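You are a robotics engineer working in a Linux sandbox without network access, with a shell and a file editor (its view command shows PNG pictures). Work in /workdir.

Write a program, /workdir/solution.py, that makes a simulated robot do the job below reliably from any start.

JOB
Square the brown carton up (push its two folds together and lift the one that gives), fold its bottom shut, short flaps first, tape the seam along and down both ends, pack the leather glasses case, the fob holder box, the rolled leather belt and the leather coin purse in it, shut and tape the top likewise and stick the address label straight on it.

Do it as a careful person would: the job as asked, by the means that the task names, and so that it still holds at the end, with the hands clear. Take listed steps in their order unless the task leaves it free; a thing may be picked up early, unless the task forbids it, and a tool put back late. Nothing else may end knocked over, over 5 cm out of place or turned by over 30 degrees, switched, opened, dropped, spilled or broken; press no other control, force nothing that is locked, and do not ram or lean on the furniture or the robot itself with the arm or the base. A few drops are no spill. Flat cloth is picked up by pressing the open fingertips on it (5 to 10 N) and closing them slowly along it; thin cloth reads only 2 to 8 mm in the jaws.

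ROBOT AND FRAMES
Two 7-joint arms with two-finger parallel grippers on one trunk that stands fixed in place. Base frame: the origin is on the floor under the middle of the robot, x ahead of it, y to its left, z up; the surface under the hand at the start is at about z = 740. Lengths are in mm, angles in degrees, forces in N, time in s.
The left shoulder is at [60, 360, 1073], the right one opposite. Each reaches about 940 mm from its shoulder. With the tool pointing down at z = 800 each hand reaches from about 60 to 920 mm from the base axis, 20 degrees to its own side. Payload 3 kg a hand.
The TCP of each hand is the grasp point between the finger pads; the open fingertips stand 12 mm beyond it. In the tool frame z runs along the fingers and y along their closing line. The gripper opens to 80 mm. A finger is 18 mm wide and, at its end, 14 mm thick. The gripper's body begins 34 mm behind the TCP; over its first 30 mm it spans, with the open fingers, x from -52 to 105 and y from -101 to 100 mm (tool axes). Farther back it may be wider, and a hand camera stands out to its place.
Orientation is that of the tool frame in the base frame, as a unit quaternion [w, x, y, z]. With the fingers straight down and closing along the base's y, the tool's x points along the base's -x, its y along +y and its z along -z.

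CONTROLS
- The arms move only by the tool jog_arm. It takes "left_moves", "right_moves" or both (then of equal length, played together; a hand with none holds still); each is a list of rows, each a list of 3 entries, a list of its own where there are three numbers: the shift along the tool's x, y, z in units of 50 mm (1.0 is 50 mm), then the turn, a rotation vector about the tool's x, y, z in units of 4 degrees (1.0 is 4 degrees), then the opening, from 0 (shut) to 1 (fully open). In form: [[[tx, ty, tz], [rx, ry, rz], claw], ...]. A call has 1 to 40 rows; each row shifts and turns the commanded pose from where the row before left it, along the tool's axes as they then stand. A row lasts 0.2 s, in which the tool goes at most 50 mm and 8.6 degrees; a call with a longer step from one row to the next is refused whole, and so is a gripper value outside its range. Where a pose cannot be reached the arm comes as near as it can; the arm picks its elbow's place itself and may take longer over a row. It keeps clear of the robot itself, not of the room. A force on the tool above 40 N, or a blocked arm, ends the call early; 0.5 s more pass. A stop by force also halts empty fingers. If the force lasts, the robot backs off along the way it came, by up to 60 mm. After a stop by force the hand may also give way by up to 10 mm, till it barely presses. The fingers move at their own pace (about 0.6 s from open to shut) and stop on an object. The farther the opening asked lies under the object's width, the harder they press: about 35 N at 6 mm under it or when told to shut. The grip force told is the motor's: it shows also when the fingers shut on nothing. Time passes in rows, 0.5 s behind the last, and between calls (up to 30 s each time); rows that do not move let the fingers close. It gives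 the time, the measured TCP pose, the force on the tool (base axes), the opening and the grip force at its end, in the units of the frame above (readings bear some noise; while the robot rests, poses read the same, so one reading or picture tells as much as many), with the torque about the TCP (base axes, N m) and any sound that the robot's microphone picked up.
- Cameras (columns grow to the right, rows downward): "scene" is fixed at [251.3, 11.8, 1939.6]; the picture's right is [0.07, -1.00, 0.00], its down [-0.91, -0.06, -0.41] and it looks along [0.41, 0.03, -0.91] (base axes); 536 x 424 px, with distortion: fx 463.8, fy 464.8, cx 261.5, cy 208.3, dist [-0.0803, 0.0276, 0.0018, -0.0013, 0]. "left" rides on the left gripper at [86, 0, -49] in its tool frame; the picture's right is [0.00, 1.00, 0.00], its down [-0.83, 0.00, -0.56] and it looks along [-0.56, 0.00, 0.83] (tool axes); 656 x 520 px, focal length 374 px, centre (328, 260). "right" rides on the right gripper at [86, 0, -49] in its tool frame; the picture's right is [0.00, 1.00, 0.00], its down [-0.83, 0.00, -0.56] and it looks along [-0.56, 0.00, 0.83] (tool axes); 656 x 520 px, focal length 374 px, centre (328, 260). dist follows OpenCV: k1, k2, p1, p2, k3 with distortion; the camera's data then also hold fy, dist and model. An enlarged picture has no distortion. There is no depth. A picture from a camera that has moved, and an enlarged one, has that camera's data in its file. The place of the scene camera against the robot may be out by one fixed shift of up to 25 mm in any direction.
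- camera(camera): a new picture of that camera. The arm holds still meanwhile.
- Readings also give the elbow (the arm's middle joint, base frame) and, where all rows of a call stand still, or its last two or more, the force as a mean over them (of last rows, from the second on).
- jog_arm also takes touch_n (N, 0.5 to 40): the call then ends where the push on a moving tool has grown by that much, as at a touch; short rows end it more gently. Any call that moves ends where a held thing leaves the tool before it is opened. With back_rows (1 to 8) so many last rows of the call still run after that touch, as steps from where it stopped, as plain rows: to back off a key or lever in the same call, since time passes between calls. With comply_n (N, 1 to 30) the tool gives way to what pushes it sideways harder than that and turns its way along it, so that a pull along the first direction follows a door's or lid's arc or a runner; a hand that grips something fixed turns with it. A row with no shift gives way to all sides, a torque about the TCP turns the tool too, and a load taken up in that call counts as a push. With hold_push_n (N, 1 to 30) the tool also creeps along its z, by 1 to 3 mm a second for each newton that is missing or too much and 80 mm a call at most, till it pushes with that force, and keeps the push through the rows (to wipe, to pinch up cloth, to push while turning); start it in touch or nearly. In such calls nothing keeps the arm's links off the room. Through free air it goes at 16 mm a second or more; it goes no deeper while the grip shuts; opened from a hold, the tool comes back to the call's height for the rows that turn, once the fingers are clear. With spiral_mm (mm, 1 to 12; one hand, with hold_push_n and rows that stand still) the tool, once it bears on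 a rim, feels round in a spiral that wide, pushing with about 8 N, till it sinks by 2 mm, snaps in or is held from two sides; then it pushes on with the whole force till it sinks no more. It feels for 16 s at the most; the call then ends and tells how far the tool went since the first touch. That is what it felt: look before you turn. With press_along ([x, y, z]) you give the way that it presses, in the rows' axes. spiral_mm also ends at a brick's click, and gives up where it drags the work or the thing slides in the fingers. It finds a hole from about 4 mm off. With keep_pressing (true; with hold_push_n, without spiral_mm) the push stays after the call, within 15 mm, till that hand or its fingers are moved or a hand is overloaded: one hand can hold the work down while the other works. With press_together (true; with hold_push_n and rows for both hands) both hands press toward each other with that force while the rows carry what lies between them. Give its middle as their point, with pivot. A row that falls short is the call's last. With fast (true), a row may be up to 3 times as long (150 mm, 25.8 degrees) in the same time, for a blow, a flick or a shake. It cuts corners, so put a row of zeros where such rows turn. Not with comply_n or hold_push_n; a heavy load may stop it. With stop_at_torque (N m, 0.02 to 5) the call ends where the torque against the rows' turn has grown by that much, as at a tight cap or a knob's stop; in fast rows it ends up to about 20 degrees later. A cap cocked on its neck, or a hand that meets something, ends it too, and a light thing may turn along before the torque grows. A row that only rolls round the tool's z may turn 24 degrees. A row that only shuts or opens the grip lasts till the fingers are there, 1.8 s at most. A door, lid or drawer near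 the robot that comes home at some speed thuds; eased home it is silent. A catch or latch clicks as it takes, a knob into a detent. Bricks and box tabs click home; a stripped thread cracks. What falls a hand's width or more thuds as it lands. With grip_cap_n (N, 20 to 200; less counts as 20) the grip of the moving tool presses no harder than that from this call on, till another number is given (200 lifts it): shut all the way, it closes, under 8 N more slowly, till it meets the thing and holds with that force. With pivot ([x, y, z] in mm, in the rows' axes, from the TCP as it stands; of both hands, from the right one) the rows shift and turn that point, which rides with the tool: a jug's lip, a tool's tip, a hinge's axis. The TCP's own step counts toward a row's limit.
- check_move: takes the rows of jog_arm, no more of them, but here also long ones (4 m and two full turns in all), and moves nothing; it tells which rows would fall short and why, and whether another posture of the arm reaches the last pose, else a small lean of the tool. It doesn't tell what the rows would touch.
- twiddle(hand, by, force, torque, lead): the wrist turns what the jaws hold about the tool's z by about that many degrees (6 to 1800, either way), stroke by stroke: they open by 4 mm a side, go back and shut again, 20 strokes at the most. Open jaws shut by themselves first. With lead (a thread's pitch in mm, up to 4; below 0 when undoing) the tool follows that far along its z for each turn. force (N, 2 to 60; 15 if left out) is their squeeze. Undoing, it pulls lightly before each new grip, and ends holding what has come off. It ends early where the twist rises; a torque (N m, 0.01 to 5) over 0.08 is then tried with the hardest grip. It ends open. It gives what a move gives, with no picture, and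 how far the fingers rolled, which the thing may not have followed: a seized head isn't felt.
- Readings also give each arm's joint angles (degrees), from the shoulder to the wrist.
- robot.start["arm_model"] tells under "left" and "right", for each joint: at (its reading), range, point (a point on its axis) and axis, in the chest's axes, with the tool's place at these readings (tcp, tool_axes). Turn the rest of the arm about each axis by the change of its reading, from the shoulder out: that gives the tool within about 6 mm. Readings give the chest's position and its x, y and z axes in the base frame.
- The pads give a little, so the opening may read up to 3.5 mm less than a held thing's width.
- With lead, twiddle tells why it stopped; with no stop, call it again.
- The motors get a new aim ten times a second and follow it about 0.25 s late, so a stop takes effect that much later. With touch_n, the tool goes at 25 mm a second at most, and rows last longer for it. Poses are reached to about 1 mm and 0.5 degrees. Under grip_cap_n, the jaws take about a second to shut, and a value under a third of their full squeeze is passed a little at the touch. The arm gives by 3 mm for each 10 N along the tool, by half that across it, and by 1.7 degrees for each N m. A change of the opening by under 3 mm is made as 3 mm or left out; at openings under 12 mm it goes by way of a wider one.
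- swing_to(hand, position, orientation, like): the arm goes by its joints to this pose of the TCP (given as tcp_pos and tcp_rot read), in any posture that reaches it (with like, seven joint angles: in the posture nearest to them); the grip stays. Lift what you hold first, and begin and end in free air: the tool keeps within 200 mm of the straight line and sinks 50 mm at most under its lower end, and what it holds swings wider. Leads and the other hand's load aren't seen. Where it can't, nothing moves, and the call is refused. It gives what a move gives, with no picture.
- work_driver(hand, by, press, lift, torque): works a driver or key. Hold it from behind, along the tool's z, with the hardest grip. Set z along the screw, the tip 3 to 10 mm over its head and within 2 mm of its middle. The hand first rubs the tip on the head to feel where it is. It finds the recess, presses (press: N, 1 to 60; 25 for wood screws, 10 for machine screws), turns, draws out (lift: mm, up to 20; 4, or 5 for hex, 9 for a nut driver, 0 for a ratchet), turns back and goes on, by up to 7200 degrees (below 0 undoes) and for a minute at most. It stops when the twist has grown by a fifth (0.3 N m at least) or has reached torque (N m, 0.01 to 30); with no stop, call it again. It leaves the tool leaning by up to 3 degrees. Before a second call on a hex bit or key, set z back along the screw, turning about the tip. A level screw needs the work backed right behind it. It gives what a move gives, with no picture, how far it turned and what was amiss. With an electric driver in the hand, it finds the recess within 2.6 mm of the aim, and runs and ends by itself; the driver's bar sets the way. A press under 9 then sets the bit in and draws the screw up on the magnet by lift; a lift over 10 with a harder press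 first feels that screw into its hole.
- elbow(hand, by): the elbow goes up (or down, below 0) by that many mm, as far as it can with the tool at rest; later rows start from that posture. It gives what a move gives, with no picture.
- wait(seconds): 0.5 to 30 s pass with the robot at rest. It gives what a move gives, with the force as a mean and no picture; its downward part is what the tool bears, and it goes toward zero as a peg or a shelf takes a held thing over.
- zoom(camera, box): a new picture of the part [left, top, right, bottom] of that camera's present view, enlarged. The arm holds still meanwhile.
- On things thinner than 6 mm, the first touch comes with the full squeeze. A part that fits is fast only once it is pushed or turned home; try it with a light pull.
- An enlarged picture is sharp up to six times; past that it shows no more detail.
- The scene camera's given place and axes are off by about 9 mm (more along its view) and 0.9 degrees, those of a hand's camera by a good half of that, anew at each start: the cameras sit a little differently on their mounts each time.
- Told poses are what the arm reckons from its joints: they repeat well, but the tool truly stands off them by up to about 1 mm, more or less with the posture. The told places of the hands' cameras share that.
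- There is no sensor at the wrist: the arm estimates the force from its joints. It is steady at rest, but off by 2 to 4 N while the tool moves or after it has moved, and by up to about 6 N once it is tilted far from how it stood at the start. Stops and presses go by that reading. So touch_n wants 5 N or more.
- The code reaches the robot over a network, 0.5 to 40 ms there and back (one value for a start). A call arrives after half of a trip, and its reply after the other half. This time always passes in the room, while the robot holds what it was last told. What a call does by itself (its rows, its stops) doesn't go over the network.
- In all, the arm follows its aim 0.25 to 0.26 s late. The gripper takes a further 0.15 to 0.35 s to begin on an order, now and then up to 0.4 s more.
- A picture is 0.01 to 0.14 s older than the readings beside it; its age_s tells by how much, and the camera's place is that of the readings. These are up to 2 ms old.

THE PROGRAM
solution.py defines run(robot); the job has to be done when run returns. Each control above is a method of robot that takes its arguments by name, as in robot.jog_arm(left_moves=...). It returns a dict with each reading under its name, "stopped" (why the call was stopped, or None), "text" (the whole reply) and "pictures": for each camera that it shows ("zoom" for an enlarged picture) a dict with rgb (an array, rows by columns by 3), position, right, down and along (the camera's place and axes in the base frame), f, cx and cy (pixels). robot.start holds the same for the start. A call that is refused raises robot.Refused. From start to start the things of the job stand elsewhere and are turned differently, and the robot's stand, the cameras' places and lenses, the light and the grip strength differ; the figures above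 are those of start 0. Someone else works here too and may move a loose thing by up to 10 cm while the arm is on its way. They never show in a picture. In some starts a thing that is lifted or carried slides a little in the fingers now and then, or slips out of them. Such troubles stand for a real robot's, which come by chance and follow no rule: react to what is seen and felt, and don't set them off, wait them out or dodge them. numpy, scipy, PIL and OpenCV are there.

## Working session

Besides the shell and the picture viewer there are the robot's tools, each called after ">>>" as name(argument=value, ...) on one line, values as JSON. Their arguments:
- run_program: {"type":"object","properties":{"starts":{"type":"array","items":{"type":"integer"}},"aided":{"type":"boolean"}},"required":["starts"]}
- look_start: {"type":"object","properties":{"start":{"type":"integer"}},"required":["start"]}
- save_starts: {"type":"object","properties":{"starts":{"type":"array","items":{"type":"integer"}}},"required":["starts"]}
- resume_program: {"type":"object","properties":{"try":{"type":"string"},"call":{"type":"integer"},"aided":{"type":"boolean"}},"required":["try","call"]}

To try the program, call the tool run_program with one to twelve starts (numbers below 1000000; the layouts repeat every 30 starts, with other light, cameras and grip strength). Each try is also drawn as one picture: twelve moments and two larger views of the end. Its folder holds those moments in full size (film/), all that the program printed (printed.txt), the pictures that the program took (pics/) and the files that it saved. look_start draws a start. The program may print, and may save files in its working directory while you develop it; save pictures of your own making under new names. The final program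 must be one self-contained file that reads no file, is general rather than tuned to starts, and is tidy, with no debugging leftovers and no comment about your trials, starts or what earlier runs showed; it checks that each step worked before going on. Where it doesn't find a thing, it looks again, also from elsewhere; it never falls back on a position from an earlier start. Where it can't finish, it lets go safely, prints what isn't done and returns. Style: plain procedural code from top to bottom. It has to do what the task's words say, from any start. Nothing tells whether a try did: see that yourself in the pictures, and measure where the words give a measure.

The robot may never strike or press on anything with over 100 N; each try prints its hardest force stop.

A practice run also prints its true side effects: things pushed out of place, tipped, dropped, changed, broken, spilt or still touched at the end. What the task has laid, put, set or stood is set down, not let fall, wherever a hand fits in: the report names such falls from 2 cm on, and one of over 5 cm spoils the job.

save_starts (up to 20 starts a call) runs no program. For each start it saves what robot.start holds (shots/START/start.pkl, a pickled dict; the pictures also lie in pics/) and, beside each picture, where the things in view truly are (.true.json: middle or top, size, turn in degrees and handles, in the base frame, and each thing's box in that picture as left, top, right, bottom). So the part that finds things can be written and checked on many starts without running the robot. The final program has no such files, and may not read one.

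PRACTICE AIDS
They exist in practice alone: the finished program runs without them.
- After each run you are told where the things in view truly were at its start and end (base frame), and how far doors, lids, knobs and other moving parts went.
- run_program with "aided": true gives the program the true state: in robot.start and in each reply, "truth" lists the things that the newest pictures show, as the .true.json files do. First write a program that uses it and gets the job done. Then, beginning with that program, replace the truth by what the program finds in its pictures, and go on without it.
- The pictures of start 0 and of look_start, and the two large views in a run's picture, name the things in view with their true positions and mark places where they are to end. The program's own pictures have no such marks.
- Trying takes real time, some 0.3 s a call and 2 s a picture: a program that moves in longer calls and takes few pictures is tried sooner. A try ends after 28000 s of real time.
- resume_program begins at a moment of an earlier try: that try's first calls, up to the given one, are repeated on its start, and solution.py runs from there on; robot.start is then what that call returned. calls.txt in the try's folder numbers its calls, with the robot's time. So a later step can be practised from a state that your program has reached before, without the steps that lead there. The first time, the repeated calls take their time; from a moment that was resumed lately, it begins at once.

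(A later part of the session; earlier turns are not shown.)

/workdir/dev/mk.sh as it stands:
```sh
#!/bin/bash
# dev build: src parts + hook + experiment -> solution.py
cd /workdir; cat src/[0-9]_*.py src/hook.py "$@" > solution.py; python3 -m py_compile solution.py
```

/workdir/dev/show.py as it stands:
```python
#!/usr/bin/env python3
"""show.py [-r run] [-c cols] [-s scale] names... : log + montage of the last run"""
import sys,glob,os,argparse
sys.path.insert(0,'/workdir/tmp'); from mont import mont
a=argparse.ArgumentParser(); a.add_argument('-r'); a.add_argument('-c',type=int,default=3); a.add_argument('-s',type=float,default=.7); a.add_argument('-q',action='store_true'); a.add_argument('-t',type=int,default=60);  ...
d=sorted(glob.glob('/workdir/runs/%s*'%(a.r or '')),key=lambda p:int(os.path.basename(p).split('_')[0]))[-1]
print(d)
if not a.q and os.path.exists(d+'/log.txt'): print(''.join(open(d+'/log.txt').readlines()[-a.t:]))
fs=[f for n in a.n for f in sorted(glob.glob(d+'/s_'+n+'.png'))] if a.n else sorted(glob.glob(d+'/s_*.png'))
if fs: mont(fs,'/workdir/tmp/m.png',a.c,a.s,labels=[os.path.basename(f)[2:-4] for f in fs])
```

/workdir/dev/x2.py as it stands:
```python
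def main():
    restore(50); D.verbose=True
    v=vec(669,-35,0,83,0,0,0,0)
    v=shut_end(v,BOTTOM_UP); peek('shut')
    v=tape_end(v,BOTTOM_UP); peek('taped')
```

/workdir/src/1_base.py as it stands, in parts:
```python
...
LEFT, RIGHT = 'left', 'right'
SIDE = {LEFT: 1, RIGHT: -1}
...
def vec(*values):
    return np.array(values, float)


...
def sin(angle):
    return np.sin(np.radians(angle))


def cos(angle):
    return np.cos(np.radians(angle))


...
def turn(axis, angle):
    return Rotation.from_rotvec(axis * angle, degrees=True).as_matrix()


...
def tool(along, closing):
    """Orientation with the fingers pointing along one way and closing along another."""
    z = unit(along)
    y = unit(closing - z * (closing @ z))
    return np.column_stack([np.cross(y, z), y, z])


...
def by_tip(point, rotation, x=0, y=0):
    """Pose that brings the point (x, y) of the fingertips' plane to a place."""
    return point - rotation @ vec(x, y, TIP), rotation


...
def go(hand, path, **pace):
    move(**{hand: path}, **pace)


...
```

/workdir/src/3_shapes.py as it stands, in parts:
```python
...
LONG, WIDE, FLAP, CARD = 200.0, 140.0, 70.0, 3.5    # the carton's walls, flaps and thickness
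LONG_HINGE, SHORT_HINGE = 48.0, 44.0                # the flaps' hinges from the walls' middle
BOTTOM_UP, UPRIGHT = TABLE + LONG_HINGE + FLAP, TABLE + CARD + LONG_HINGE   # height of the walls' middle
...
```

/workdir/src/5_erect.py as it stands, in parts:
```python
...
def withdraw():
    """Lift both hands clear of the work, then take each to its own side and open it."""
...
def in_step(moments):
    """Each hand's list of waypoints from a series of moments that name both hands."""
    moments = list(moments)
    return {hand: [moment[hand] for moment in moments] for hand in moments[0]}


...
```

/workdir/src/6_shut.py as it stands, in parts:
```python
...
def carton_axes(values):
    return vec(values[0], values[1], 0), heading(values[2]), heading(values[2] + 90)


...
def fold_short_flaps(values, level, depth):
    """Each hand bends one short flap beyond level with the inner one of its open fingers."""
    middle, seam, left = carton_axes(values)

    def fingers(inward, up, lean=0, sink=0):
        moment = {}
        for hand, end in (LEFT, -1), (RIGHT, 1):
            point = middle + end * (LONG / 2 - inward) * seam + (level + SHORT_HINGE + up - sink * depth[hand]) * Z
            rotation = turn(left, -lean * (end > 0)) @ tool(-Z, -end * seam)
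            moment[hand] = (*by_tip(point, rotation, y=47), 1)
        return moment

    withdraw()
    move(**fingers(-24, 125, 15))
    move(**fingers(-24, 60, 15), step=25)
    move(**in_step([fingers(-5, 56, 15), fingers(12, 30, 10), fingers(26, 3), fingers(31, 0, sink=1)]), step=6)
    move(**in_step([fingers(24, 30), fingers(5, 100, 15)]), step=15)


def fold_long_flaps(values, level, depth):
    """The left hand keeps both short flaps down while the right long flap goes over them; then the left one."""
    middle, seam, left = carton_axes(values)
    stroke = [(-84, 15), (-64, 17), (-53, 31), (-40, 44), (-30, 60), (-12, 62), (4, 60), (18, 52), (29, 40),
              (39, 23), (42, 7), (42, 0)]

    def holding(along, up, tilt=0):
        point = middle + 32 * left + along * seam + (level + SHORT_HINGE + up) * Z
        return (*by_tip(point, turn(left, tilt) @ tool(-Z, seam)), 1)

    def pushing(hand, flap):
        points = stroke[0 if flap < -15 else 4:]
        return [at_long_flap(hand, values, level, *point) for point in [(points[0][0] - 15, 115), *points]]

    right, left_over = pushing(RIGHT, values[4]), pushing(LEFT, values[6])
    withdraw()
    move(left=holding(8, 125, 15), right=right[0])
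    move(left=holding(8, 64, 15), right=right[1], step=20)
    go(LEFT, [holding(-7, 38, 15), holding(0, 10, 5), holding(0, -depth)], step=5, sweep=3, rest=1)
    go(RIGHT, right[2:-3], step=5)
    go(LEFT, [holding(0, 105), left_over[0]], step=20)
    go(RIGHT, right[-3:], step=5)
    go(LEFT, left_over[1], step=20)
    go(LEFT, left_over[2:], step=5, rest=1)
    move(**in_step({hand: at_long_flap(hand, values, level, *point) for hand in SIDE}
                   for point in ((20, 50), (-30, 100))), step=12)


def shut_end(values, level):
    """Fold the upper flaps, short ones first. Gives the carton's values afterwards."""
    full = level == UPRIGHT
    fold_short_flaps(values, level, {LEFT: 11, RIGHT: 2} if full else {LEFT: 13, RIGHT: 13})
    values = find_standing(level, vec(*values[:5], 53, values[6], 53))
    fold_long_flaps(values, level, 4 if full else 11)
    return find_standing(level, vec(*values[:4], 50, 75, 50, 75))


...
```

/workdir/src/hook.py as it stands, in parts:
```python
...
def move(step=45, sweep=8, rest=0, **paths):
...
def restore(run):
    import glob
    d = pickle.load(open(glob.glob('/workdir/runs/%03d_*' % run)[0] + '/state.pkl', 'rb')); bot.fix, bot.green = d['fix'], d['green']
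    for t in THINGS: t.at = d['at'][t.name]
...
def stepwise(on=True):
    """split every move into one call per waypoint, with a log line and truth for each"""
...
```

```bash
cd /workdir; python3 - <<'EOF'
s=open('src/6_shut.py').read()
s=s.replace("""            point = middle + end * (LONG / 2 - inward) * seam + (level + SHORT_HINGE + up - sink * depth[hand]) * Z
            rotation = turn(left, -lean * (end > 0)) @ tool(-Z, -end * seam)
""","""            point = middle + end * ((LONG / 2 - inward) * seam - 15 * left)
            point[2] = level + SHORT_HINGE + up - sink * depth[hand]
            rotation = turn(seam, 12 * end) @ turn(left, -lean * (end > 0)) @ tool(-Z, -end * seam)
""").replace("fingers(-24, 125, 15)","fingers(-24, 105, 15)")
open('src/6_shut.py','w').write(s)
EOF
dev/mk.sh dev/x2.py
```

```text
(no output)
```

>>> resume_program(try="050_start19", call=134, aided=true)

```text
start 19: the program ran to its end; ended at 290 s after 40 calls; force stops 0; side effects: tape gun is still touched; picture: runs/053_start19/film.png
truly, at the start (base frame, mm): brown carton middle [728.0, 50.0, 742.0], turned -124.0 degrees; leather glasses case middle [834.0, 346.0, 761.0], turned -93.0 degrees; brown carton inside top [693.0, 73.0, 813.0], turned -124.0 degrees; fob holder box middle [739.0, 346.0, 763.0], turned -86.0 degrees; rolled leather belt middle [644.0, 395.0, 760.0], turned 120.0 degrees; leather coin purse middle [647.0, 295.0, 757.0], turned -2.0 degrees; address label middle [797.0, -409.0, 815.0], turned -80.0 degrees; brown carton right bottom flap middle [567.0, -47.0, 744.0], turned to -0.0 degrees (shut 90.0, open 0.0); brown carton back bottom flap middle [580.0, -20.0, 751.0], turned to 0.0 degrees (shut 90.0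, open 0.0); brown carton right wall middle [633.0, -92.0, 744.0], turned to 2.0 degrees (shut 90.0, open 0.0); order board middle [739.0, 346.0, 743.0], turned -90.0 degrees; brown carton back wall middle [650.0, -67.0, 751.0], turned to 178.0 degrees (shut 90.0, open 0.0)
truly, at the end (base frame, mm): brown carton middle [653.0, 82.0, 859.0], turned -170.0 degrees; leather glasses case middle [834.0, 346.0, 761.0], turned -93.0 degrees; brown carton inside top [665.0, 11.0, 901.0], turned -170.0 degrees; fob holder box middle [739.0, 346.0, 763.0], turned -86.0 degrees; rolled leather belt middle [644.0, 395.0, 760.0], turned 120.0 degrees; leather coin purse middle [647.0, 295.0, 757.0], turned -2.0 degrees; address label middle [797.0, -409.0, 815.0], turned -80.0 degrees; red tape gun middle [842.0, -189.0, 1023.0], turned -29.0 degrees; brown carton back bottom flap middle [674.0, -59.0, 943.0], turned to 3.1 degrees (shut 90.0, open 0.0); brown carton left bottom flap middle [733.0, 23.0, 921.0], turned to 60.5 degrees (shut 90.0, open 0.0); brown carton back wall middle [674.0, -61.0, 859.0], turned to 91.5 degrees (shut 90.0, open 0.0); brown carton right bottom flap middle [594.0, -2.0, 922.0], turned to 58.9 degrees (shut 90.0, open 0.0); brown carton front bottom flap middle [653.0, 81.0, 943.0], turned to 1.2 degrees (shut 90.0, open 0.0); brown carton back top flap middle [674.0, -60.0, 775.0], turned to 0.6 degrees (shut 90.0, open 0.0); label feeder middle [823.0, -405.0, 777.0], turned -80.0 degrees; brown carton right wall middle [563.0, -7.0, 859.0], turned to 88.5 degrees (shut 90.0, open 0.0)
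truly, parts that move: brown carton right bottom flap turns from 90 (shut) to 0 (open) degrees: -0 at the start, -0 to 118.3 on the way, 58.9 at the end; brown carton back bottom flap turns from 90 (shut) to 0 (open) degrees: 0 at the start, -1 to 15.9 on the way, 3.1 at the end; brown carton right wall turns from 90 (shut) to 0 (open) degrees: 2 at the start, 2 to 89.7 on the way, 88.5 at the end; brown carton back wall turns from 90 (shut) to 0 (open) degrees: 178 at the start, 90.3 to 178 on the way, 91.5 at the end; brown carton front bottom flap turns from 90 (shut) to 0 (open) degrees: 0 at the start, -1.1 to 5 on the way, 1.2 at the end; brown carton left bottom flap turns from 90 (shut) to 0 (open) degrees: 0 at the start, 0 to 120.8 on the way, 60.5 at the end; brown carton left wall turns from 90 (shut) to 0 (open) degrees: 83.4 at the start, 83.4 to 89.7 on the way, 88.5 at the end; brown carton back top flap turns from 90 (shut) to 0 (open) degrees: 0.2 at the start, -0.1 to 0.6 on the way, 0.6 at the end
```

```bash
cd /workdir; python3 dev/show.py -t 100
```

```text
/workdir/runs/053_start19
1 withdraw:498 l (614 240 1182) e(-0 0 0) F(-1 -1 -0) o80 
1 withdraw:498 r (615 -241 1184) e(0 -1 1) F(-0 -0 1) o80 
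2 fold_short_flaps:745 l (497 -18 1020) e(-1 -1 1) F(-1 -1 0) o80 
2 fold_short_flaps:745 r (836 -56 1030) e(1 -1 0) F(-1 0 1) o80 
3 fold_short_flaps:746 l (497 -18 975) e(-1 -0 1) F(-1 1 2) o80 
3 fold_short_flaps:746 r (836 -56 986) e(1 -1 0) F(-0 0 2) o80 
4 fold_short_flaps:747 l (553 -17 905) e(0 0 4) F(-1 1 8) o80 
4 fold_short_flaps:747 r (786 -54 904) e(1 -2 4) F(-1 -3 7) o80 
5 fold_short_flaps:748 l (525 -17 1014) e(-2 0 1) F(0 -0 -1) o80 
5 fold_short_flaps:748 r (807 -55 1026) e(1 -0 0) F(-1 -0 1) o80 
6 withdraw:498 l (526 240 1060) e(-1 0 0) F(-1 -0 1) o80 
6 withdraw:498 r (661 -240 1060) e(1 0 -0) F(-1 -1 1) o80 
  see 10 standing [670 -35   0  90   1  60  -1  65] q1.7 err [ 0.4 -0. ] yaw 0.4 ang 90 lb=60 rb=59
11 withdraw:498 l (624 239 1183) e(1 -1 -0) F(-0 -1 -0) o80 
11 withdraw:498 r (623 -240 1182) e(-0 -0 -0) F(1 1 0) o80 
12 fold_long_flaps:767 l (682 -2 1040) e(0 0 1) F(-0 -2 0) o80 
12 fold_long_flaps:767 r (701 -155 1032) e(-0 1 1) F(-1 1 0) o0 
13 fold_long_flaps:768 l (681 -3 978) e(-0 0 0) F(0 -1 0) o80 
13 fold_long_flaps:768 r (702 -141 977) e(1 -0 0) F(-1 2 0) o0 
14 fold_long_flaps:769 l (671 -3 907) e(1 0 4) F(1 -2 7) o80 
15 fold_long_flaps:770 r (702 -85 957) e(1 -3 1) F(-0 -6 2) o0 
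16 fold_long_flaps:771 l (650 86 1032) e(0 0 1) F(-0 0 0) o0 
17 fold_long_flaps:772 r (700 -70 916) e(-0 -1 -0) F(-1 1 0) o0 
18 fold_long_flaps:773 l (650 71 977) e(-0 0 1) F(-1 -1 2) o0 
19 fold_long_flaps:774 l (652 1 922) e(1 2 5) F(-1 4 12) o0 
20 fold_long_flaps:775 l (650 72 1017) e(0 1 1) F(-1 1 0) o0 
20 fold_long_flaps:775 r (701 -142 1017) e(-0 -2 1) F(-1 0 -1) o0 
21 withdraw:498 l (650 241 1061) e(-0 1 1) F(-1 -1 0) o80 
21 withdraw:498 r (660 -241 1061) e(0 -1 1) F(-2 0 -0) o80 
  see 25 standing [665  11  10  89  87  47  90  27] q1.3 err [1.1 0.3] yaw -0.1 ang 88 bb=3 lb=60 rb=58
  ## 27 shut @653,82,859 y-170.0 t90 bbf=3 bw=91 lbf=60 rbf=58
28 withdraw:498 l (625 240 1183) e(0 0 0) F(0 1 0) o80 
28 withdraw:498 r (625 -240 1183) e(-0 0 -0) F(0 1 1) o80 
31 pick_gun:809 r (645 -268 886) e(0 -0 -0) F(0 -1 2) o56 
  see 32 tape gun [ 736.5 -249.6    0.5] q1.6 err [-3.5  0.4  0.5]
33 pick_gun:811 r (677 -268 816) e(-1 -0 1) F(-1 -1 2) o56 
34 pick_gun:812 r (698 -268 769) e(-0 -0 0) F(-1 -2 0) o56 
35 pick_gun:813 r (698 -269 769) e(-0 -1 0) F(-1 -2 -0) o22 
37 pick_gun:818 r (698 -269 819) e(-0 -1 0) F(-1 -0 -4) o22 
  ! 39 ['right hand out of reach, approached as far as the arm can: row 17 (row 17: the arm is stretched; short by 14.0 mm and 8.0 degrees)']
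  FAIL lay_tape:843 [   3   66   -5   24   48  101 -119] [ 812.2 -188.9 1057.2]
FAILED a pose was out of reach
  ## 40 fail @653,82,859 y-170.0 t90 bbf=3 bw=91 lbf=60 rbf=58
real s 63 robot s 290 calls 40
```

```bash
cd /workdir; cat dev/e9.py dev/e9b.py; cat runs/034*/log.txt runs/035*/log.txt | cut -c1-200 | head -80
```

```text
def box_truth():
    t=S.truth['brown carton']; w=S.truth['back wall']
    a,b=V(*t['centre']),V(*w['centre']); s=rot(Z,t['yaw'])@X
    if s[0]<0: s=-s
    M=(a+b)/2; return V(M[0],M[1],0),s,np.cross(Z,s)
def main():
    peek('0')
    swing(R_,(640,-230,1060),rot(Z,60)@DOWN,[10,10,1,115,0,50,-40]); swing(L,(520,300,1060),rot(Z,-90)@DOWN,[0,0,1,130,0,50,-90])
    M,s,w=box_truth(); log(M,s)
    def short(e,u,h,lean=0):
        R=rot(w,-e*lean)@frame(-Z,-e*s)
        return M+e*s*(100-u)+Z*(903+h)-R@V(0,47,12),R,1
    def both(u,h,lean=0): return dict(left=short(-1,u,h,0),right=short(1,u,h,lean))
    move(**both(-22,110,15)); move(**both(-22,60,15),tag='start')
    for u,h,le in ((-5,56,15),(12,30,10),(26,3,0),(31,-10,0)): move(**both(u,h,le),step=6,tag='f')
    snap('scene'); state()
    move(**both(26,30),step=10); move(**both(10,90))
    H=907
    def long(e,u,h,lean=30,ds=0):
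        z=-Z*cosd(lean)-e*w*sind(lean); R=frame(z,e*s)
        return M+e*w*(70-u)+s*ds+Z*(H+h)-R@V(0,0,12),R,0
    def arc(a,r): return r*sind(a)-12*cosd(a),r*cosd(a)+8*sind(a)
    Rh=frame(-Z,s); hold=lambda h:(M+w*32+Z*(H+h+12),Rh,1)
    move(right=(S.cmd[R_][0]-w*120+Z*20,None)); peek('1')
    move(left=hold(90),right=long(-1,-60,110,ds=30)); move(left=hold(55),right=long(-1,-35,62,ds=30),step=15,tag='pre')
    move(left=hold(-14),step=5,tag='hold',hold=2); snap('scene'); state()
    for a,r in ((0,63),(15,60),(30,56),(42,52)):
        move(right=long(-1,*arc(a,r),ds=30),step=4,tag='f%d'%a,hold=2); snap('scene'); state()
    peek('2')
    move(left=hold(0),step=5)
    for a,r in ((70,46),(92,42)):
        move(right=long(-1,*arc(a,r),ds=30),step=4,tag='f%d'%a,hold=2); snap('scene'); state()
    move(right=long(-1,42,0,ds=30),step=4,tag='press',hold=2)
    move(left=hold(95),step=15); move(left=[long(1,-45,110,ds=-20),long(1,-30,62,ds=-20)],tag='start')
    for a,r in ((0,62),(30,54),(50,50),(70,46),(92,42)):
        move(left=long(1,*arc(a,r),ds=-20),step=4,tag='g%d'%a,hold=2); snap('scene'); state()
    move(left=long(1,42,0,ds=-20),step=4,tag='press',hold=2)
    peek('3')
    move(left=long(1,20,50,ds=-20),right=long(-1,20,50,ds=30),step=8); move(left=long(1,-60,120),right=long(-1,-60,120)); peek('4')
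def box_truth():
    t=S.truth['brown carton']; w=S.truth['back wall']
    a,b=V(*t['centre']),V(*w['centre']); s=rot(Z,t['yaw'])@X
    if s[0]<0: s=-s
    M=(a+b)/2; return V(M[0],M[1],0),s,np.cross(Z,s)
def main():
    peek('0')
    M,s,w=box_truth(); log(M,s)
    H=907
    def long(e,u,h,lean=30,ds=0):
        z=-Z*cosd(lean)-e*w*sind(lean); R=frame(z,e*s)
        return M+e*w*(70-u)+s*ds+Z*(H+h)-R@V(0,0,12),R,0
    def arc(a,r): return r*sind(a)-12*cosd(a),r*cosd(a)+8*sind(a)
    Rh=frame(-Z,s); hold=lambda h:(M+w*32+Z*(H+h+12),Rh,1)
    move(right=long(-1,*arc(48,50),ds=30),step=4,tag='f',hold=2)
    move(left=hold(95),step=15); snap('scene'); state()
    move(left=long(1,-45,110,ds=-20))
    for a,r in ((70,46),(92,42)):
        move(right=long(-1,*arc(a,r),ds=30),step=4,tag='f%d'%a,hold=2); snap('scene'); state()
    move(right=long(-1,42,0,ds=30),step=4,tag='press',hold=2)
    move(left=[long(1,-30,62,ds=-20)],tag='start')
    for a,r in ((0,62),(30,54),(50,50),(70,46),(92,42)):
        move(left=long(1,*arc(a,r),ds=-20),step=4,tag='g%d'%a,hold=2); snap('scene'); state()
    move(left=long(1,42,0,ds=-20),step=4,tag='press',hold=2)
    peek('3')
    move(left=long(1,20,50,ds=-20),right=long(-1,20,50,ds=30),step=8); move(left=long(1,-60,120),right=long(-1,-60,120)); peek('4')
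  ## 2 0 @708,72,859 y151.0 t90 bbf=-8 bw=90
3 swing r [ 12.   9.   0. 109.   0.  62. -48.] 
4 swing l [  5. -14.   2. 136.   0.  58. -83.] 
[673.    9.5   0. ] [ 0.9 -0.5 -0. ]
6 start l (525 92 975) e(-0 0 0|0) F(0 1 2) o80
6 start r (816 -70 987) e(-0 0 0|0) F(1 -0 -1) o80
7 f l (540 83 972) e(-0 0 1|0) F(-0 3 2) o80
7 f r (802 -62 984) e(0 -0 1|0) F(5 -1 2) o80
8 f l (555 75 950) e(0 -0 5|1) F(0 3 7) o80
8 f r (789 -55 958) e(1 -0 5|1) F(2 -4 9) o79
9 f l (568 67 921) e(1 -1 3|1) F(1 1 5) o80
9 f r (778 -48 920) e(-1 1 2|1) F(4 -1 4) o80
10 f l (572 66 909) e(0 0 4|1) F(-1 3 8) o80
10 f r (774 -47 909) e(-0 -0 4|0) F(4 -2 6) o80
  ## 11  @708,72,859 y151.0 t90 bbf=-8 bw=91 lbf=109 rbf=105
  ## 15 1 @709,72,859 y151.0 t90 bbf=-8 bw=91 lbf=54 rbf=52
17 pre l (689 38 974) e(0 0 0|0) F(0 2 2) o80
17 pre r (645 -102 980) e(-1 0 1|0) F(1 -1 1) o0
18 hold l (689 37 909) e(1 -0 4|0) F(0 -0 7) o80
  ## 19  @700,78,859 y152.0 t90 bbf=-8 bw=91 lbf=101 rbf=97
20 f0 r (656 -82 981) e(-1 -0 0|0) F(1 -1 -0) o0
  ## 21  @700,79,859 y152.0 t90 bbf=-2 bw=91 ftf=1 lbf=101 rbf=98
22 f15 r (664 -69 978) e(-0 -1 0|0) F(1 -4 1) o0
  ## 23  @700,79,859 y152.0 t90 bbf=10 bw=91 ftf=2 lbf=102 rbf=98
24 f30 r (671 -57 971) e(-0 -1 2|0) F(0 -4 1) o0
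  ## 25  @700,80,859 y152.0 t90 bbf=23 bw=92 ftf=2 lbf=102 rbf=98
26 f42 r (675 -49 966) e(-0 -1 4|0) F(-0 -2 7) o0
  ## 27  @700,80,859 y152.0 t90 bbf=32 bw=92 ftf=2 lbf=102 rbf=98
  ## 28 2 @700,80,859 y152.0 t90 bbf=32 bw=92 ftf=2 lbf=102
30 f70 r (682 -36 945) e(0 1 5|0) F(4 0 6) o0
  ## 31  @700,80,859 y152.0 t90 bbf=57 bw=92 ftf=2 lbf=86
32 f92 r (683 -33 937) e(0 1 13|1) F(-1 -0 20) o0
  ## 33  @700,80,859 y152.0 t90 bbf=70 bw=92 ftf=2 lbf=91
34 press r (684 -34 933) e(1 1 16|2) F(-0 -1 25) o0
35  l (686 45 923) e(-3 8 -91|4) F(2 1 1) o80
    ! stopped in row 3 (right hand): the force on the tool passed its limit at 48 N (the readings are from after the []
{'left': array([ 19.,  38.,  10.,  86., -11.,  60., -85.])}
  ## 36 fail @694,93,859 y152.0 t90 bbf=57 bw=91 lbf=86
  ## 1 0 @700,80,859 y152.0 t90 bbf=32 bw=92 ftf=2 lbf=102
[664.  18.   0.] [ 0.9 -0.5 -0. ]
2 f r (670 -40 956) e(2 -2 -0|1) F(3 -5 6) o0
  ## 4  @700,83,859 y151.0 t90 bbf=42 bw=92 ftf=3 lbf=83
6 f70 r (674 -28 942) e(1 1 1|0) F(2 -2 11) o0
  ## 7  @700,83,859 y151.0 t90 bbf=61 bw=92 lbf=86 rbf=88
8 f92 r (675 -26 924) e(1 0 0|0) F(4 -2 9) o0
  ## 9  @698,81,859 y151.0 t90 bbf=89 btf=2 bw=92 lbf=89 rbf=89
10 press r (676 -25 924) e(1 1 6|0) F(0 -2 18) o0
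11 start l (696 119 976) e(-0 -2 -3|1) F(1 -1 2) o0
12 g0 l (688 104 976) e(-0 -2 -3|1) F(2 0 2) o0
  ## 13  @698,81,859 y151.0 t90 bbf=90 btf=2 bw=92 lbf=90 rbf=90
14 g30 l (675 81 967) e(1 1 -2|0) F(4 6 4) o0
  ## 15  @698,80,859 y151.0 t90 bbf=90 btf=2 bw=92 fbf=25 lbf=90 rbf=90
16 g50 l (668 67 955) e(-0 -1 -0|0) F(0 4 6) o0
  ## 17  @698,81,859 y151.0 t90 bbf=90 btf=2 bw=92 fbf=45 lbf=90 rbf=90
18 g70 l (663 58 942) e(-1 -2 2|0) F(1 2 10) o0
  ## 19  @698,81,859 y151.0 t90 bbf=90 btf=2 bw=92 fbf=62 lbf=90 rbf=90
20 g92 l (661 54 924) e(-1 -3 1|0) F(1 -1 8) o0
  ## 21  @698,82,859 y151.0 t90 bbf=90 bw=92 fbf=88 lbf=90 rbf=90
22 press l (660 54 923) e(-2 -3 6|0) F(-5 1 18) o0
  ## 23 3 @699,82,859 y151.0 t90 bbf=90 bw=92 fbf=90 lbf=90 rbf=90
  ## 26 4 @698,82,859 y151.0 t90 bbf=52 bw=92 fbf=47 lbf=88 rbf=88
```

View /workdir/runs/053_start19/film.png

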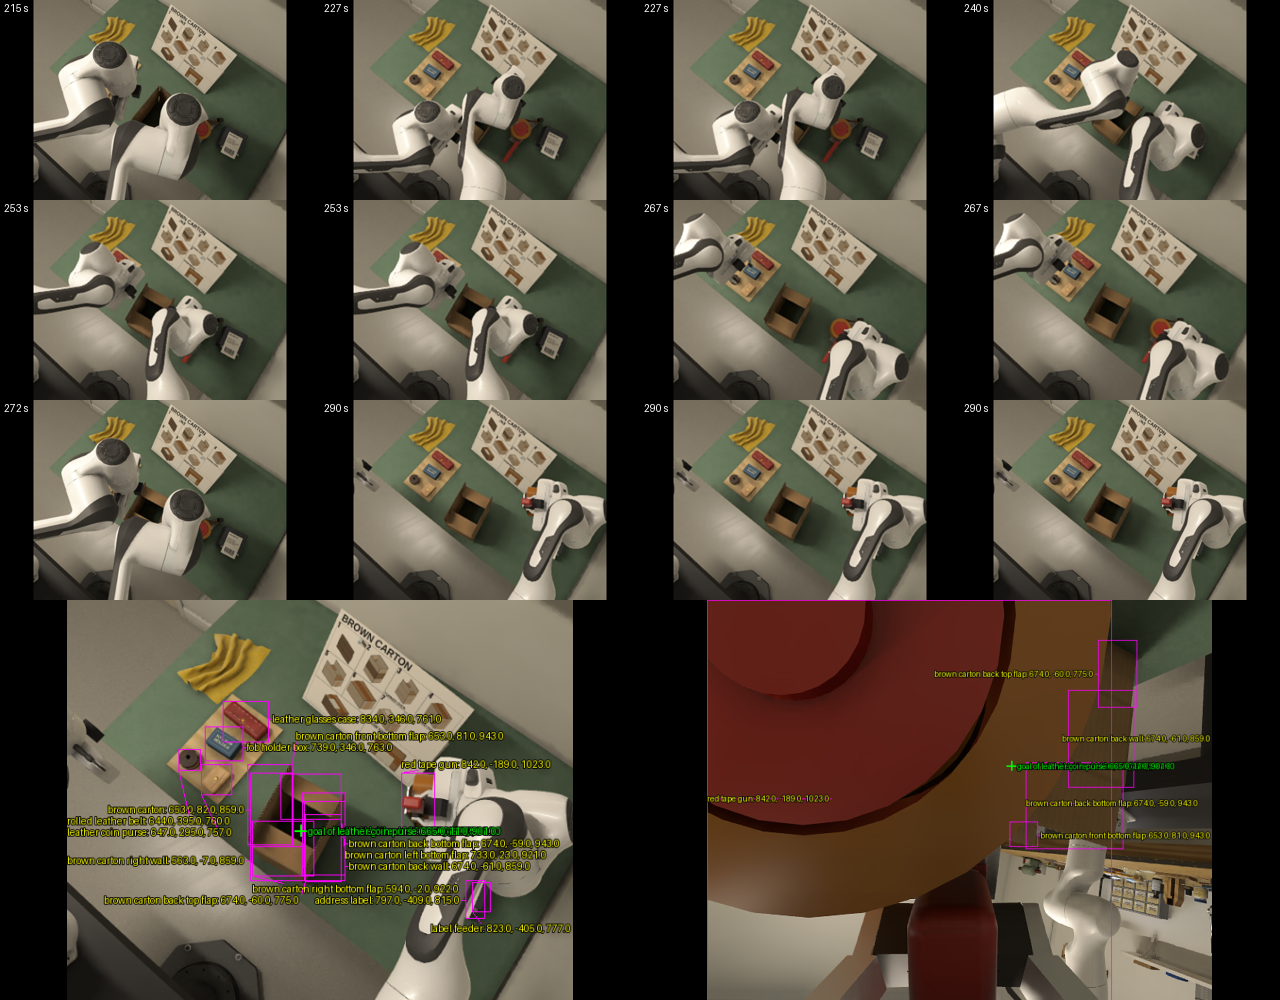

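```bash
cd /workdir; sed -n 134,150p runs/053*/calls.txt | cut -c1-100; cat > dev/x3.py <<'EOF'
def main():
    restore(50); stepwise(2)
    v=vec(670,-35,0,90,1,60,-1,60)
    fold_long_flaps(v,BOTTOM_UP,11)
EOF
dev/mk.sh dev/x3.py
```

```text
134 215.2 s zoom
135 216.8 s jog_arm
136 219.1 s jog_arm
137 220.0 s jog_arm
138 224.5 s jog_arm
139 226.8 s jog_arm
140 229.7 s jog_arm
141 231.8 s swing_to
142 234.4 s swing_to
143 234.4 s camera
144 234.4 s camera
145 237.2 s jog_arm
146 240.0 s jog_arm
147 242.1 s jog_arm
148 246.4 s jog_arm
149 250.1 s jog_arm
150 253.3 s jog_arm
```

>>> resume_program(try="053_start19", call=144, aided=true)

```text
start 19: the program ran to its end; ended at 276 s after 52 calls; force stops 0; side effects: none; picture: runs/054_start19/film.png
truly, at the start (base frame, mm): brown carton middle [728.0, 50.0, 742.0], turned -124.0 degrees; leather glasses case middle [834.0, 346.0, 761.0], turned -93.0 degrees; brown carton inside top [693.0, 73.0, 813.0], turned -124.0 degrees; fob holder box middle [739.0, 346.0, 763.0], turned -86.0 degrees; rolled leather belt middle [644.0, 395.0, 760.0], turned 120.0 degrees; leather coin purse middle [647.0, 295.0, 757.0], turned -2.0 degrees; address label middle [797.0, -409.0, 815.0], turned -80.0 degrees; brown carton right bottom flap middle [567.0, -47.0, 744.0], turned to -0.0 degrees (shut 90.0, open 0.0); brown carton back bottom flap middle [580.0, -20.0, 751.0], turned to 0.0 degrees (shut 90.0, open 0.0); brown carton right wall middle [633.0, -92.0, 744.0], turned to 2.0 degrees (shut 90.0, open 0.0); order board middle [739.0, 346.0, 743.0], turned -90.0 degrees; brown carton back wall middle [650.0, -67.0, 751.0], turned to 178.0 degrees (shut 90.0, open 0.0)
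truly, at the end (base frame, mm): brown carton middle [654.0, 81.0, 859.0], turned -171.0 degrees; leather glasses case middle [834.0, 346.0, 761.0], turned -93.0 degrees; brown carton inside top [665.0, 10.0, 901.0], turned -171.0 degrees; address label middle [797.0, -409.0, 815.0], turned -80.0 degrees; brown carton front bottom flap middle [654.0, 81.0, 943.0], turned to 0.9 degrees (shut 90.0, open 0.0); brown carton back bottom flap middle [674.0, -59.0, 943.0], turned to 3.5 degrees (shut 90.0, open 0.0); brown carton right bottom flap middle [594.0, -2.0, 922.0], turned to 58.9 degrees (shut 90.0, open 0.0); brown carton left bottom flap middle [734.0, 22.0, 921.0], turned to 60.4 degrees (shut 90.0, open 0.0); brown carton back wall middle [674.0, -61.0, 859.0], turned to 91.2 degrees (shut 90.0, open 0.0); brown carton right wall middle [564.0, -6.0, 859.0], turned to 88.8 degrees (shut 90.0, open 0.0); brown carton left wall middle [765.0, 26.0, 859.0], turned to 88.8 degrees (shut 90.0, open 0.0); brown carton front top flap middle [654.0, 81.0, 775.0], turned to 0.2 degrees (shut 90.0, open 0.0); brown carton back top flap middle [674.0, -61.0, 775.0], turned to 0.7 degrees (shut 90.0, open 0.0); brown carton right top flap middle [564.0, -6.0, 779.0], turned to 0.1 degrees (shut 90.0, open 0.0); brown carton left top flap middle [765.0, 26.0, 779.0], turned to 0.0 degrees (shut 90.0, open 0.0); red tape gun middle [740.0, -250.0, 769.0], turned 0.0 degrees
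truly, parts that move: brown carton right bottom flap turns from 90 (shut) to 0 (open) degrees: -0 at the start, -0 to 118.3 on the way, 58.9 at the end; brown carton back bottom flap turns from 90 (shut) to 0 (open) degrees: 0 at the start, -1 to 15.9 on the way, 3.5 at the end; brown carton right wall turns from 90 (shut) to 0 (open) degrees: 2 at the start, 2 to 89.8 on the way, 88.8 at the end; brown carton back wall turns from 90 (shut) to 0 (open) degrees: 178 at the start, 90.2 to 178 on the way, 91.2 at the end; brown carton front bottom flap turns from 90 (shut) to 0 (open) degrees: 0 at the start, -1.1 to 5.6 on the way, 0.9 at the end; brown carton left bottom flap turns from 90 (shut) to 0 (open) degrees: 0 at the start, 0 to 120.8 on the way, 60.4 at the end; brown carton left wall turns from 90 (shut) to 0 (open) degrees: 83.4 at the start, 83.4 to 89.8 on the way, 88.8 at the end; brown carton back top flap turns from 90 (shut) to 0 (open) degrees: 0.2 at the start, -0.1 to 0.7 on the way, 0.7 at the end
```

```bash
cd /workdir; python3 dev/show.py -t 100 | head -40
```

```text
/workdir/runs/054_start19
1 withdraw:498 l (624 62 1183) e(0 0 0) F(0 -1 1) o80 
1 withdraw:498 r (624 -133 1183) e(0 0 -0) F(-0 -0 -0) o80 
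  ## 2  @670,37,859 y-180.0 t90 bw=90 lbf=60 rbf=59
3 withdraw:498 l (623 239 1182) e(-1 -1 -1) F(-0 -1 -0) o80 
3 withdraw:498 r (625 -239 1183) e(1 1 0) F(-0 1 1) o80 
  ## 4  @670,37,859 y-180.0 t90 bw=90 lbf=60 rbf=59
5 fold_long_flaps:767 l (681 -3 1038) e(-0 0 -1) F(-0 -1 -0) o80 
5 fold_long_flaps:767 r (700 -154 1031) e(0 2 -1) F(-2 1 -0) o0 
  ## 6  @670,37,859 y-180.0 t90 bw=90 lbf=60 rbf=59
7 fold_long_flaps:768 l (681 -4 978) e(-1 -1 0) F(-1 -1 1) o80 
7 fold_long_flaps:768 r (700 -140 976) e(0 1 -0) F(-1 1 0) o0 
  ## 8  @670,37,859 y-180.0 t90 bw=90 lbf=60 rbf=59
9 fold_long_flaps:769 l (666 -4 952) e(-1 -0 1) F(0 -1 2) o80 
  ## 10  @669,37,859 y-180.0 t90 bw=90 lbf=70 rbf=59
11 fold_long_flaps:769 l (670 -3 925) e(-1 -0 1) F(-2 -1 4) o80 
  ## 12  @671,37,859 y-180.0 t90 bw=91 lbf=86 rbf=79
13 fold_long_flaps:769 l (670 -4 906) e(0 -1 3) F(-1 -1 7) o80 
  ## 14  @672,37,859 y-180.0 t90 bw=91 lbf=102 rbf=103
15 fold_long_flaps:770 r (700 -122 978) e(0 1 0) F(-2 -0 0) o0 
  ## 16  @672,37,859 y-180.0 t90 bw=91 lbf=102 rbf=103
17 fold_long_flaps:770 r (700 -109 977) e(0 -2 0) F(-2 -4 2) o0 
  ## 18  @672,38,859 y-180.0 t90 bbf=10 bw=91 lbf=103 rbf=103
19 fold_long_flaps:770 r (701 -95 970) e(1 -2 1) F(-0 -4 3) o0 
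  ## 20  @669,47,859 y-176.0 t89 bbf=15 bw=92 lbf=104 rbf=104
21 fold_long_flaps:770 r (700 -84 958) e(0 -2 1) F(-0 -6 2) o0 
  ## 22  @664,59,859 y-171.0 t90 bbf=15 bw=92 ftf=3 lbf=103 rbf=103
23 fold_long_flaps:771 l (670 -4 1019) e(-0 -1 0) F(-1 -0 -1) o80 
  ## 24  @658,73,859 y-172.0 t90 bbf=3 bw=91 lbf=60 rbf=70
25 fold_long_flaps:771 l (649 85 1032) e(-1 -1 0) F(-1 -2 0) o0 
  ## 26  @658,73,859 y-172.0 t90 bbf=3 bw=91 lbf=60 rbf=70
27 fold_long_flaps:772 r (700 -72 939) e(-0 0 -0) F(-1 -0 1) o0 
  ## 28  @655,83,859 y-171.0 t90 bbf=3 bw=91 lbf=60 rbf=70
29 fold_long_flaps:772 r (699 -69 923) e(-1 0 -1) F(-0 0 1) o0 
  ## 30  @655,87,859 y-171.0 t90 bbf=3 bw=91 lbf=60 rbf=69
31 fold_long_flaps:772 r (699 -69 916) e(-1 -0 -0) F(-1 1 1) o0 
  ## 32  @655,87,859 y-171.0 t90 bbf=3 bw=91 lbf=60 rbf=69
33 fold_long_flaps:773 l (649 70 977) e(-1 -1 0) F(-1 0 2) o0 
  ## 34  @654,87,859 y-171.0 t90 bbf=3 bw=91 lbf=60 rbf=69
35 fold_long_flaps:774 l (650 53 978) e(-0 0 -0) F(-1 2 0) o0 
```

```bash
cd /workdir; python3 - <<'EOF'
s=open('src/6_shut.py').read()
a=s.index('def fold_long_flaps'); b=s.index('def shut_end')
s=s[:a]+'''def on_flap_edge(hand, values, level, fold, depth):
    """Pose of a hand whose two open fingertips, set askew, bear on the free edge of its long flap."""
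    middle, seam, left = carton_axes(values)
    side, lean = SIDE[hand], 28
    reach = np.interp(fold, [50, 90], [FLAP, FLAP - 22])
    point = middle + side * (WIDE / 2 + CARD / 2 * cos(fold) - reach * sin(fold)) * left - 10 * side * seam
    point[2] = level + LONG_HINGE + reach * cos(fold) + np.interp(fold, [0, 60, 90], [0, CARD, CARD + 4])
    rotation = tool(-Z * cos(lean) - side * left * sin(lean), side * seam)
    rotation = rotation @ turn(Z, np.interp(fold, [45, 70], [10, 0]))
    return (*by_tip(point + depth * rotation[:, 2], rotation), 1)


def fold_long_flaps(values, level, depth):
    """The left hand keeps both short flaps down while the right long flap goes over them; then the left one.

    The long flaps are pressed on their edges, so that the push also holds the carton to the table."""
    middle, seam, left = carton_axes(values)

    def holding(along, up, tilt=0):
        point = middle + 32 * left + along * seam + (level + SHORT_HINGE + up) * Z
        return (*by_tip(point, turn(left, tilt) @ tool(-Z, seam)), 1)

    def stroke(hand, folds, press=3):
        return [on_flap_edge(hand, values, level, fold, press) for fold in folds]

    withdraw()
    move(left=holding(8, 125, 15), right=stroke(RIGHT, [values[4]], -60))
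    move(left=holding(8, 64, 15), right=stroke(RIGHT, [values[4]], -12), step=20)
    go(LEFT, [holding(-7, 38, 15), holding(0, 10, 5), holding(0, -depth)], step=5, sweep=3, rest=1)
    go(RIGHT, stroke(RIGHT, np.linspace(values[4], 42, 6)), step=4)
    go(LEFT, [holding(0, 105), *stroke(LEFT, [values[6]], -60)], step=20)
    go(RIGHT, stroke(RIGHT, [50, 60, 70, 80, 90], 4), step=4)
    go(LEFT, stroke(LEFT, [values[6]], -12), step=20)
    go(LEFT, stroke(LEFT, np.linspace(values[6], 90, 10)), step=4, rest=1)
    move(**in_step({hand: on_flap_edge(hand, values, level, *moment) for hand in SIDE}
                   for moment in ((70, 0), (45, -10), (30, -60))), step=10)


'''+s[b:]
open('src/6_shut.py','w').write(s)
EOF
dev/mk.sh dev/x3.py
```

```text
(no output)
```

>>> resume_program(try="053_start19", call=144, aided=true)

```text
start 19: the program ran to its end; ended at 256 s after 29 calls; force stops 0; side effects: carton left bottom is still touched; carton back bottom is still touched; carton right bottom is still touched; picture: runs/055_start19/film.png
truly, at the start (base frame, mm): brown carton middle [728.0, 50.0, 742.0], turned -124.0 degrees; leather glasses case middle [834.0, 346.0, 761.0], turned -93.0 degrees; brown carton inside top [693.0, 73.0, 813.0], turned -124.0 degrees; fob holder box middle [739.0, 346.0, 763.0], turned -86.0 degrees; rolled leather belt middle [644.0, 395.0, 760.0], turned 120.0 degrees; leather coin purse middle [647.0, 295.0, 757.0], turned -2.0 degrees; address label middle [797.0, -409.0, 815.0], turned -80.0 degrees; brown carton right bottom flap middle [567.0, -47.0, 744.0], turned to -0.0 degrees (shut 90.0, open 0.0); brown carton back bottom flap middle [580.0, -20.0, 751.0], turned to 0.0 degrees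 (shut 90.0, open 0.0); brown carton right wall middle [633.0, -92.0, 744.0], turned to 2.0 degrees (shut 90.0, open 0.0); order board middle [739.0, 346.0, 743.0], turned -90.0 degrees; brown carton back wall middle [650.0, -67.0, 751.0], turned to 178.0 degrees (shut 90.0, open 0.0)
truly, at the end (base frame, mm): brown carton middle [671.0, 39.0, 859.0], turned -179.0 degrees; leather glasses case middle [834.0, 346.0, 761.0], turned -93.0 degrees; brown carton inside top [672.0, -33.0, 901.0], turned -179.0 degrees; fob holder box middle [739.0, 346.0, 763.0], turned -86.0 degrees; rolled leather belt middle [644.0, 395.0, 760.0], turned 120.0 degrees; leather coin purse middle [647.0, 295.0, 757.0], turned -2.0 degrees; address label middle [797.0, -409.0, 815.0], turned -80.0 degrees; brown carton back bottom flap middle [667.0, -83.0, 936.0], turned to 36.9 degrees (shut 90.0, open 0.0); brown carton front bottom flap middle [671.0, 40.0, 943.0], turned to -1.1 degrees (shut 90.0, open 0.0); brown carton left bottom flap middle [736.0, -30.0, 893.0], turned to 106.4 degrees (shut 90.0, open 0.0); brown carton right bottom flap middle [601.0, -35.0, 893.0], turned to 105.9 degrees (shut 90.0, open 0.0); brown carton back wall middle [667.0, -104.0, 859.0], turned to 92.4 degrees (shut 90.0, open 0.0); brown carton right wall middle [567.0, -34.0, 859.0], turned to 87.6 degrees (shut 90.0, open 0.0); brown carton front top flap middle [671.0, 38.0, 775.0], turned to 2.3 degrees (shut 90.0, open 0.0); brown carton left top flap middle [771.0, -31.0, 779.0], turned to 0.0 degrees (shut 90.0, open 0.0); brown carton right top flap middle [567.0, -34.0, 779.0], turned to 0.1 degrees (shut 90.0, open 0.0)
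truly, parts that move: brown carton right bottom flap turns from 90 (shut) to 0 (open) degrees: -0 at the start, -0 to 105.9 on the way, 105.9 at the end; brown carton back bottom flap turns from 90 (shut) to 0 (open) degrees: 0 at the start, -1 to 36.9 on the way, 36.9 at the end; brown carton right wall turns from 90 (shut) to 0 (open) degrees: 2 at the start, 2 to 89.7 on the way, 87.6 at the end; brown carton back wall turns from 90 (shut) to 0 (open) degrees: 178 at the start, 90.3 to 178 on the way, 92.4 at the end; brown carton front bottom flap turns from 90 (shut) to 0 (open) degrees: -1.1 at the start, -1.1 to -1.1 on the way, -1.1 at the end; brown carton left bottom flap turns from 90 (shut) to 0 (open) degrees: 60.5 at the start, 60.5 to 106.5 on the way, 106.4 at the end; brown carton front top flap turns from 90 (shut) to 0 (open) degrees: 0.3 at the start, 0.3 to 2.3 on the way, 2.3 at the end; brown carton back top flap turns from 90 (shut) to 0 (open) degrees: 0.2 at the start, -0.1 to 0.6 on the way, -0.1 at the end
```

```bash
cd /workdir; python3 dev/show.py -t 100 | tail -n +20 | sed 's/fold_long_flaps//' | paste - - | cut -c1-170
```

```text
15 :780 r (680 -110 989) e(0 -0 5) F(-4 -1 10) o80 	  ## 16  @671,37,859 y-179.0 t90 bw=92 lbf=102 rbf=102
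17 :780 r (680 -101 989) e(0 -1 5) F(-5 -2 10) o80 	  ## 18  @671,37,859 y-179.0 t90 bbf=8 bw=92 lbf=102 rbf=102
19 :780 r (680 -90 987) e(0 -1 5) F(-5 -3 9) o80 	  ## 20  @671,38,859 y-179.0 t90 bbf=16 bw=92 lbf=103 rbf=102
21 :780 r (680 -81 983) e(0 -1 5) F(-3 -2 8) o80 	  ## 22  @671,38,859 y-179.0 t90 bbf=24 bw=92 lbf=103 rbf=102
23 :780 r (680 -72 978) e(0 -0 4) F(-3 -1 8) o80 	  ## 24  @671,38,859 y-179.0 t90 bbf=33 bw=92 lbf=103 rbf=103
25 :780 r (681 -67 976) e(1 -3 7) F(-4 -8 12) o79 	  ## 26  @671,39,859 y-179.0 t90 bbf=36 bw=92 ftf=2 lbf=106 rbf=105
  ! 27 ['left hand out of reach, approached as far as the arm can: row 1 (row 1: the arm would meet the other arm; short by 18.0 mm and 0.0 degrees)']	  FAIL :781 [ 29  3
FAILED a pose was out of reach	  ## 29 fail @671,39,859 y-179.0 t90 bbf=36 bw=92 ftf=2 lbf=106 rbf=105
real s 24 robot s 256 calls 29	
```

```bash
cd /workdir; python3 - <<'EOF'
s=open('src/6_shut.py').read()
s=s.replace("left - 10 * side * seam\n","left - 25 * side * seam\n")
s=s.replace("""        point = middle + 32 * left + along * seam + (level + SHORT_HINGE + up) * Z
        return (*by_tip(point, turn(left, tilt) @ tool(-Z, seam)), 1)""","""        point = middle + 22 * left + along * seam + (level + SHORT_HINGE + up) * Z
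        return (*by_tip(point, turn(seam, -14) @ turn(left, tilt) @ tool(-Z, seam)), 1)""")
s=s.replace("np.linspace(values[4], 42, 6)","np.linspace(values[4], 41, 6)")
s=s.replace("go(LEFT, [holding(0, 105), *stroke","go(LEFT, [holding(0, 40), holding(0, 105), *stroke")
open('src/6_shut.py','w').write(s)
EOF
dev/mk.sh dev/x3.py
```

```text
(no output)
```

>>> resume_program(try="053_start19", call=144, aided=true)

```text
start 19: the program ran to its end; ended at 285 s after 70 calls; force stops 0; side effects: none; picture: runs/056_start19/film.png
truly, at the start (base frame, mm): brown carton middle [728.0, 50.0, 742.0], turned -124.0 degrees; leather glasses case middle [834.0, 346.0, 761.0], turned -93.0 degrees; brown carton inside top [693.0, 73.0, 813.0], turned -124.0 degrees; fob holder box middle [739.0, 346.0, 763.0], turned -86.0 degrees; rolled leather belt middle [644.0, 395.0, 760.0], turned 120.0 degrees; leather coin purse middle [647.0, 295.0, 757.0], turned -2.0 degrees; address label middle [797.0, -409.0, 815.0], turned -80.0 degrees; brown carton right bottom flap middle [567.0, -47.0, 744.0], turned to -0.0 degrees (shut 90.0, open 0.0); brown carton back bottom flap middle [580.0, -20.0, 751.0], turned to 0.0 degrees (shut 90.0, open 0.0); brown carton right wall middle [633.0, -92.0, 744.0], turned to 2.0 degrees (shut 90.0, open 0.0); order board middle [739.0, 346.0, 743.0], turned -90.0 degrees; brown carton back wall middle [650.0, -67.0, 751.0], turned to 178.0 degrees (shut 90.0, open 0.0)
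truly, at the end (base frame, mm): brown carton middle [661.0, -1.0, 859.0], turned -172.0 degrees; leather glasses case middle [834.0, 346.0, 761.0], turned -93.0 degrees; brown carton inside top [671.0, -72.0, 901.0], turned -172.0 degrees; address label middle [797.0, -409.0, 815.0], turned -80.0 degrees; brown carton back bottom flap middle [674.0, -116.0, 929.0], turned to 52.3 degrees (shut 90.0, open 0.0); brown carton front bottom flap middle [664.0, -20.0, 937.0], turned to 32.0 degrees (shut 90.0, open 0.0); brown carton left bottom flap middle [735.0, -62.0, 905.0], turned to 86.8 degrees (shut 90.0, open 0.0); brown carton right bottom flap middle [604.0, -83.0, 904.0], turned to 88.1 degrees (shut 90.0, open 0.0); brown carton back wall middle [678.0, -144.0, 859.0], turned to 91.6 degrees (shut 90.0, open 0.0); brown carton left wall middle [770.0, -58.0, 859.0], turned to 88.4 degrees (shut 90.0, open 0.0); brown carton right wall middle [569.0, -87.0, 859.0], turned to 88.4 degrees (shut 90.0, open 0.0); brown carton front top flap middle [661.0, -1.0, 775.0], turned to 0.5 degrees (shut 90.0, open 0.0); brown carton back top flap middle [678.0, -143.0, 775.0], turned to 1.7 degrees (shut 90.0, open 0.0); brown carton left top flap middle [770.0, -58.0, 779.0], turned to 0.0 degrees (shut 90.0, open 0.0); brown carton right top flap middle [569.0, -87.0, 779.0], turned to 0.1 degrees (shut 90.0, open 0.0); red tape gun middle [740.0, -250.0, 769.0], turned 0.0 degrees
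truly, parts that move: brown carton right bottom flap turns from 90 (shut) to 0 (open) degrees: -0 at the start, -0 to 105.9 on the way, 88.1 at the end; brown carton back bottom flap turns from 90 (shut) to 0 (open) degrees: 0 at the start, -1 to 90.3 on the way, 52.3 at the end; brown carton right wall turns from 90 (shut) to 0 (open) degrees: 2 at the start, 2 to 89.7 on the way, 88.4 at the end; brown carton back wall turns from 90 (shut) to 0 (open) degrees: 178 at the start, 90.3 to 178 on the way, 91.6 at the end; brown carton front bottom flap turns from 90 (shut) to 0 (open) degrees: -1.1 at the start, -1.1 to 64.8 on the way, 32 at the end; brown carton left bottom flap turns from 90 (shut) to 0 (open) degrees: 60.5 at the start, 60.5 to 106 on the way, 86.8 at the end; brown carton front top flap turns from 90 (shut) to 0 (open) degrees: 0.3 at the start, -0.2 to 4.4 on the way, 0.5 at the end; brown carton back top flap turns from 90 (shut) to 0 (open) degrees: 0.2 at the start, -0.6 to 6.5 on the way, 1.7 at the end
```

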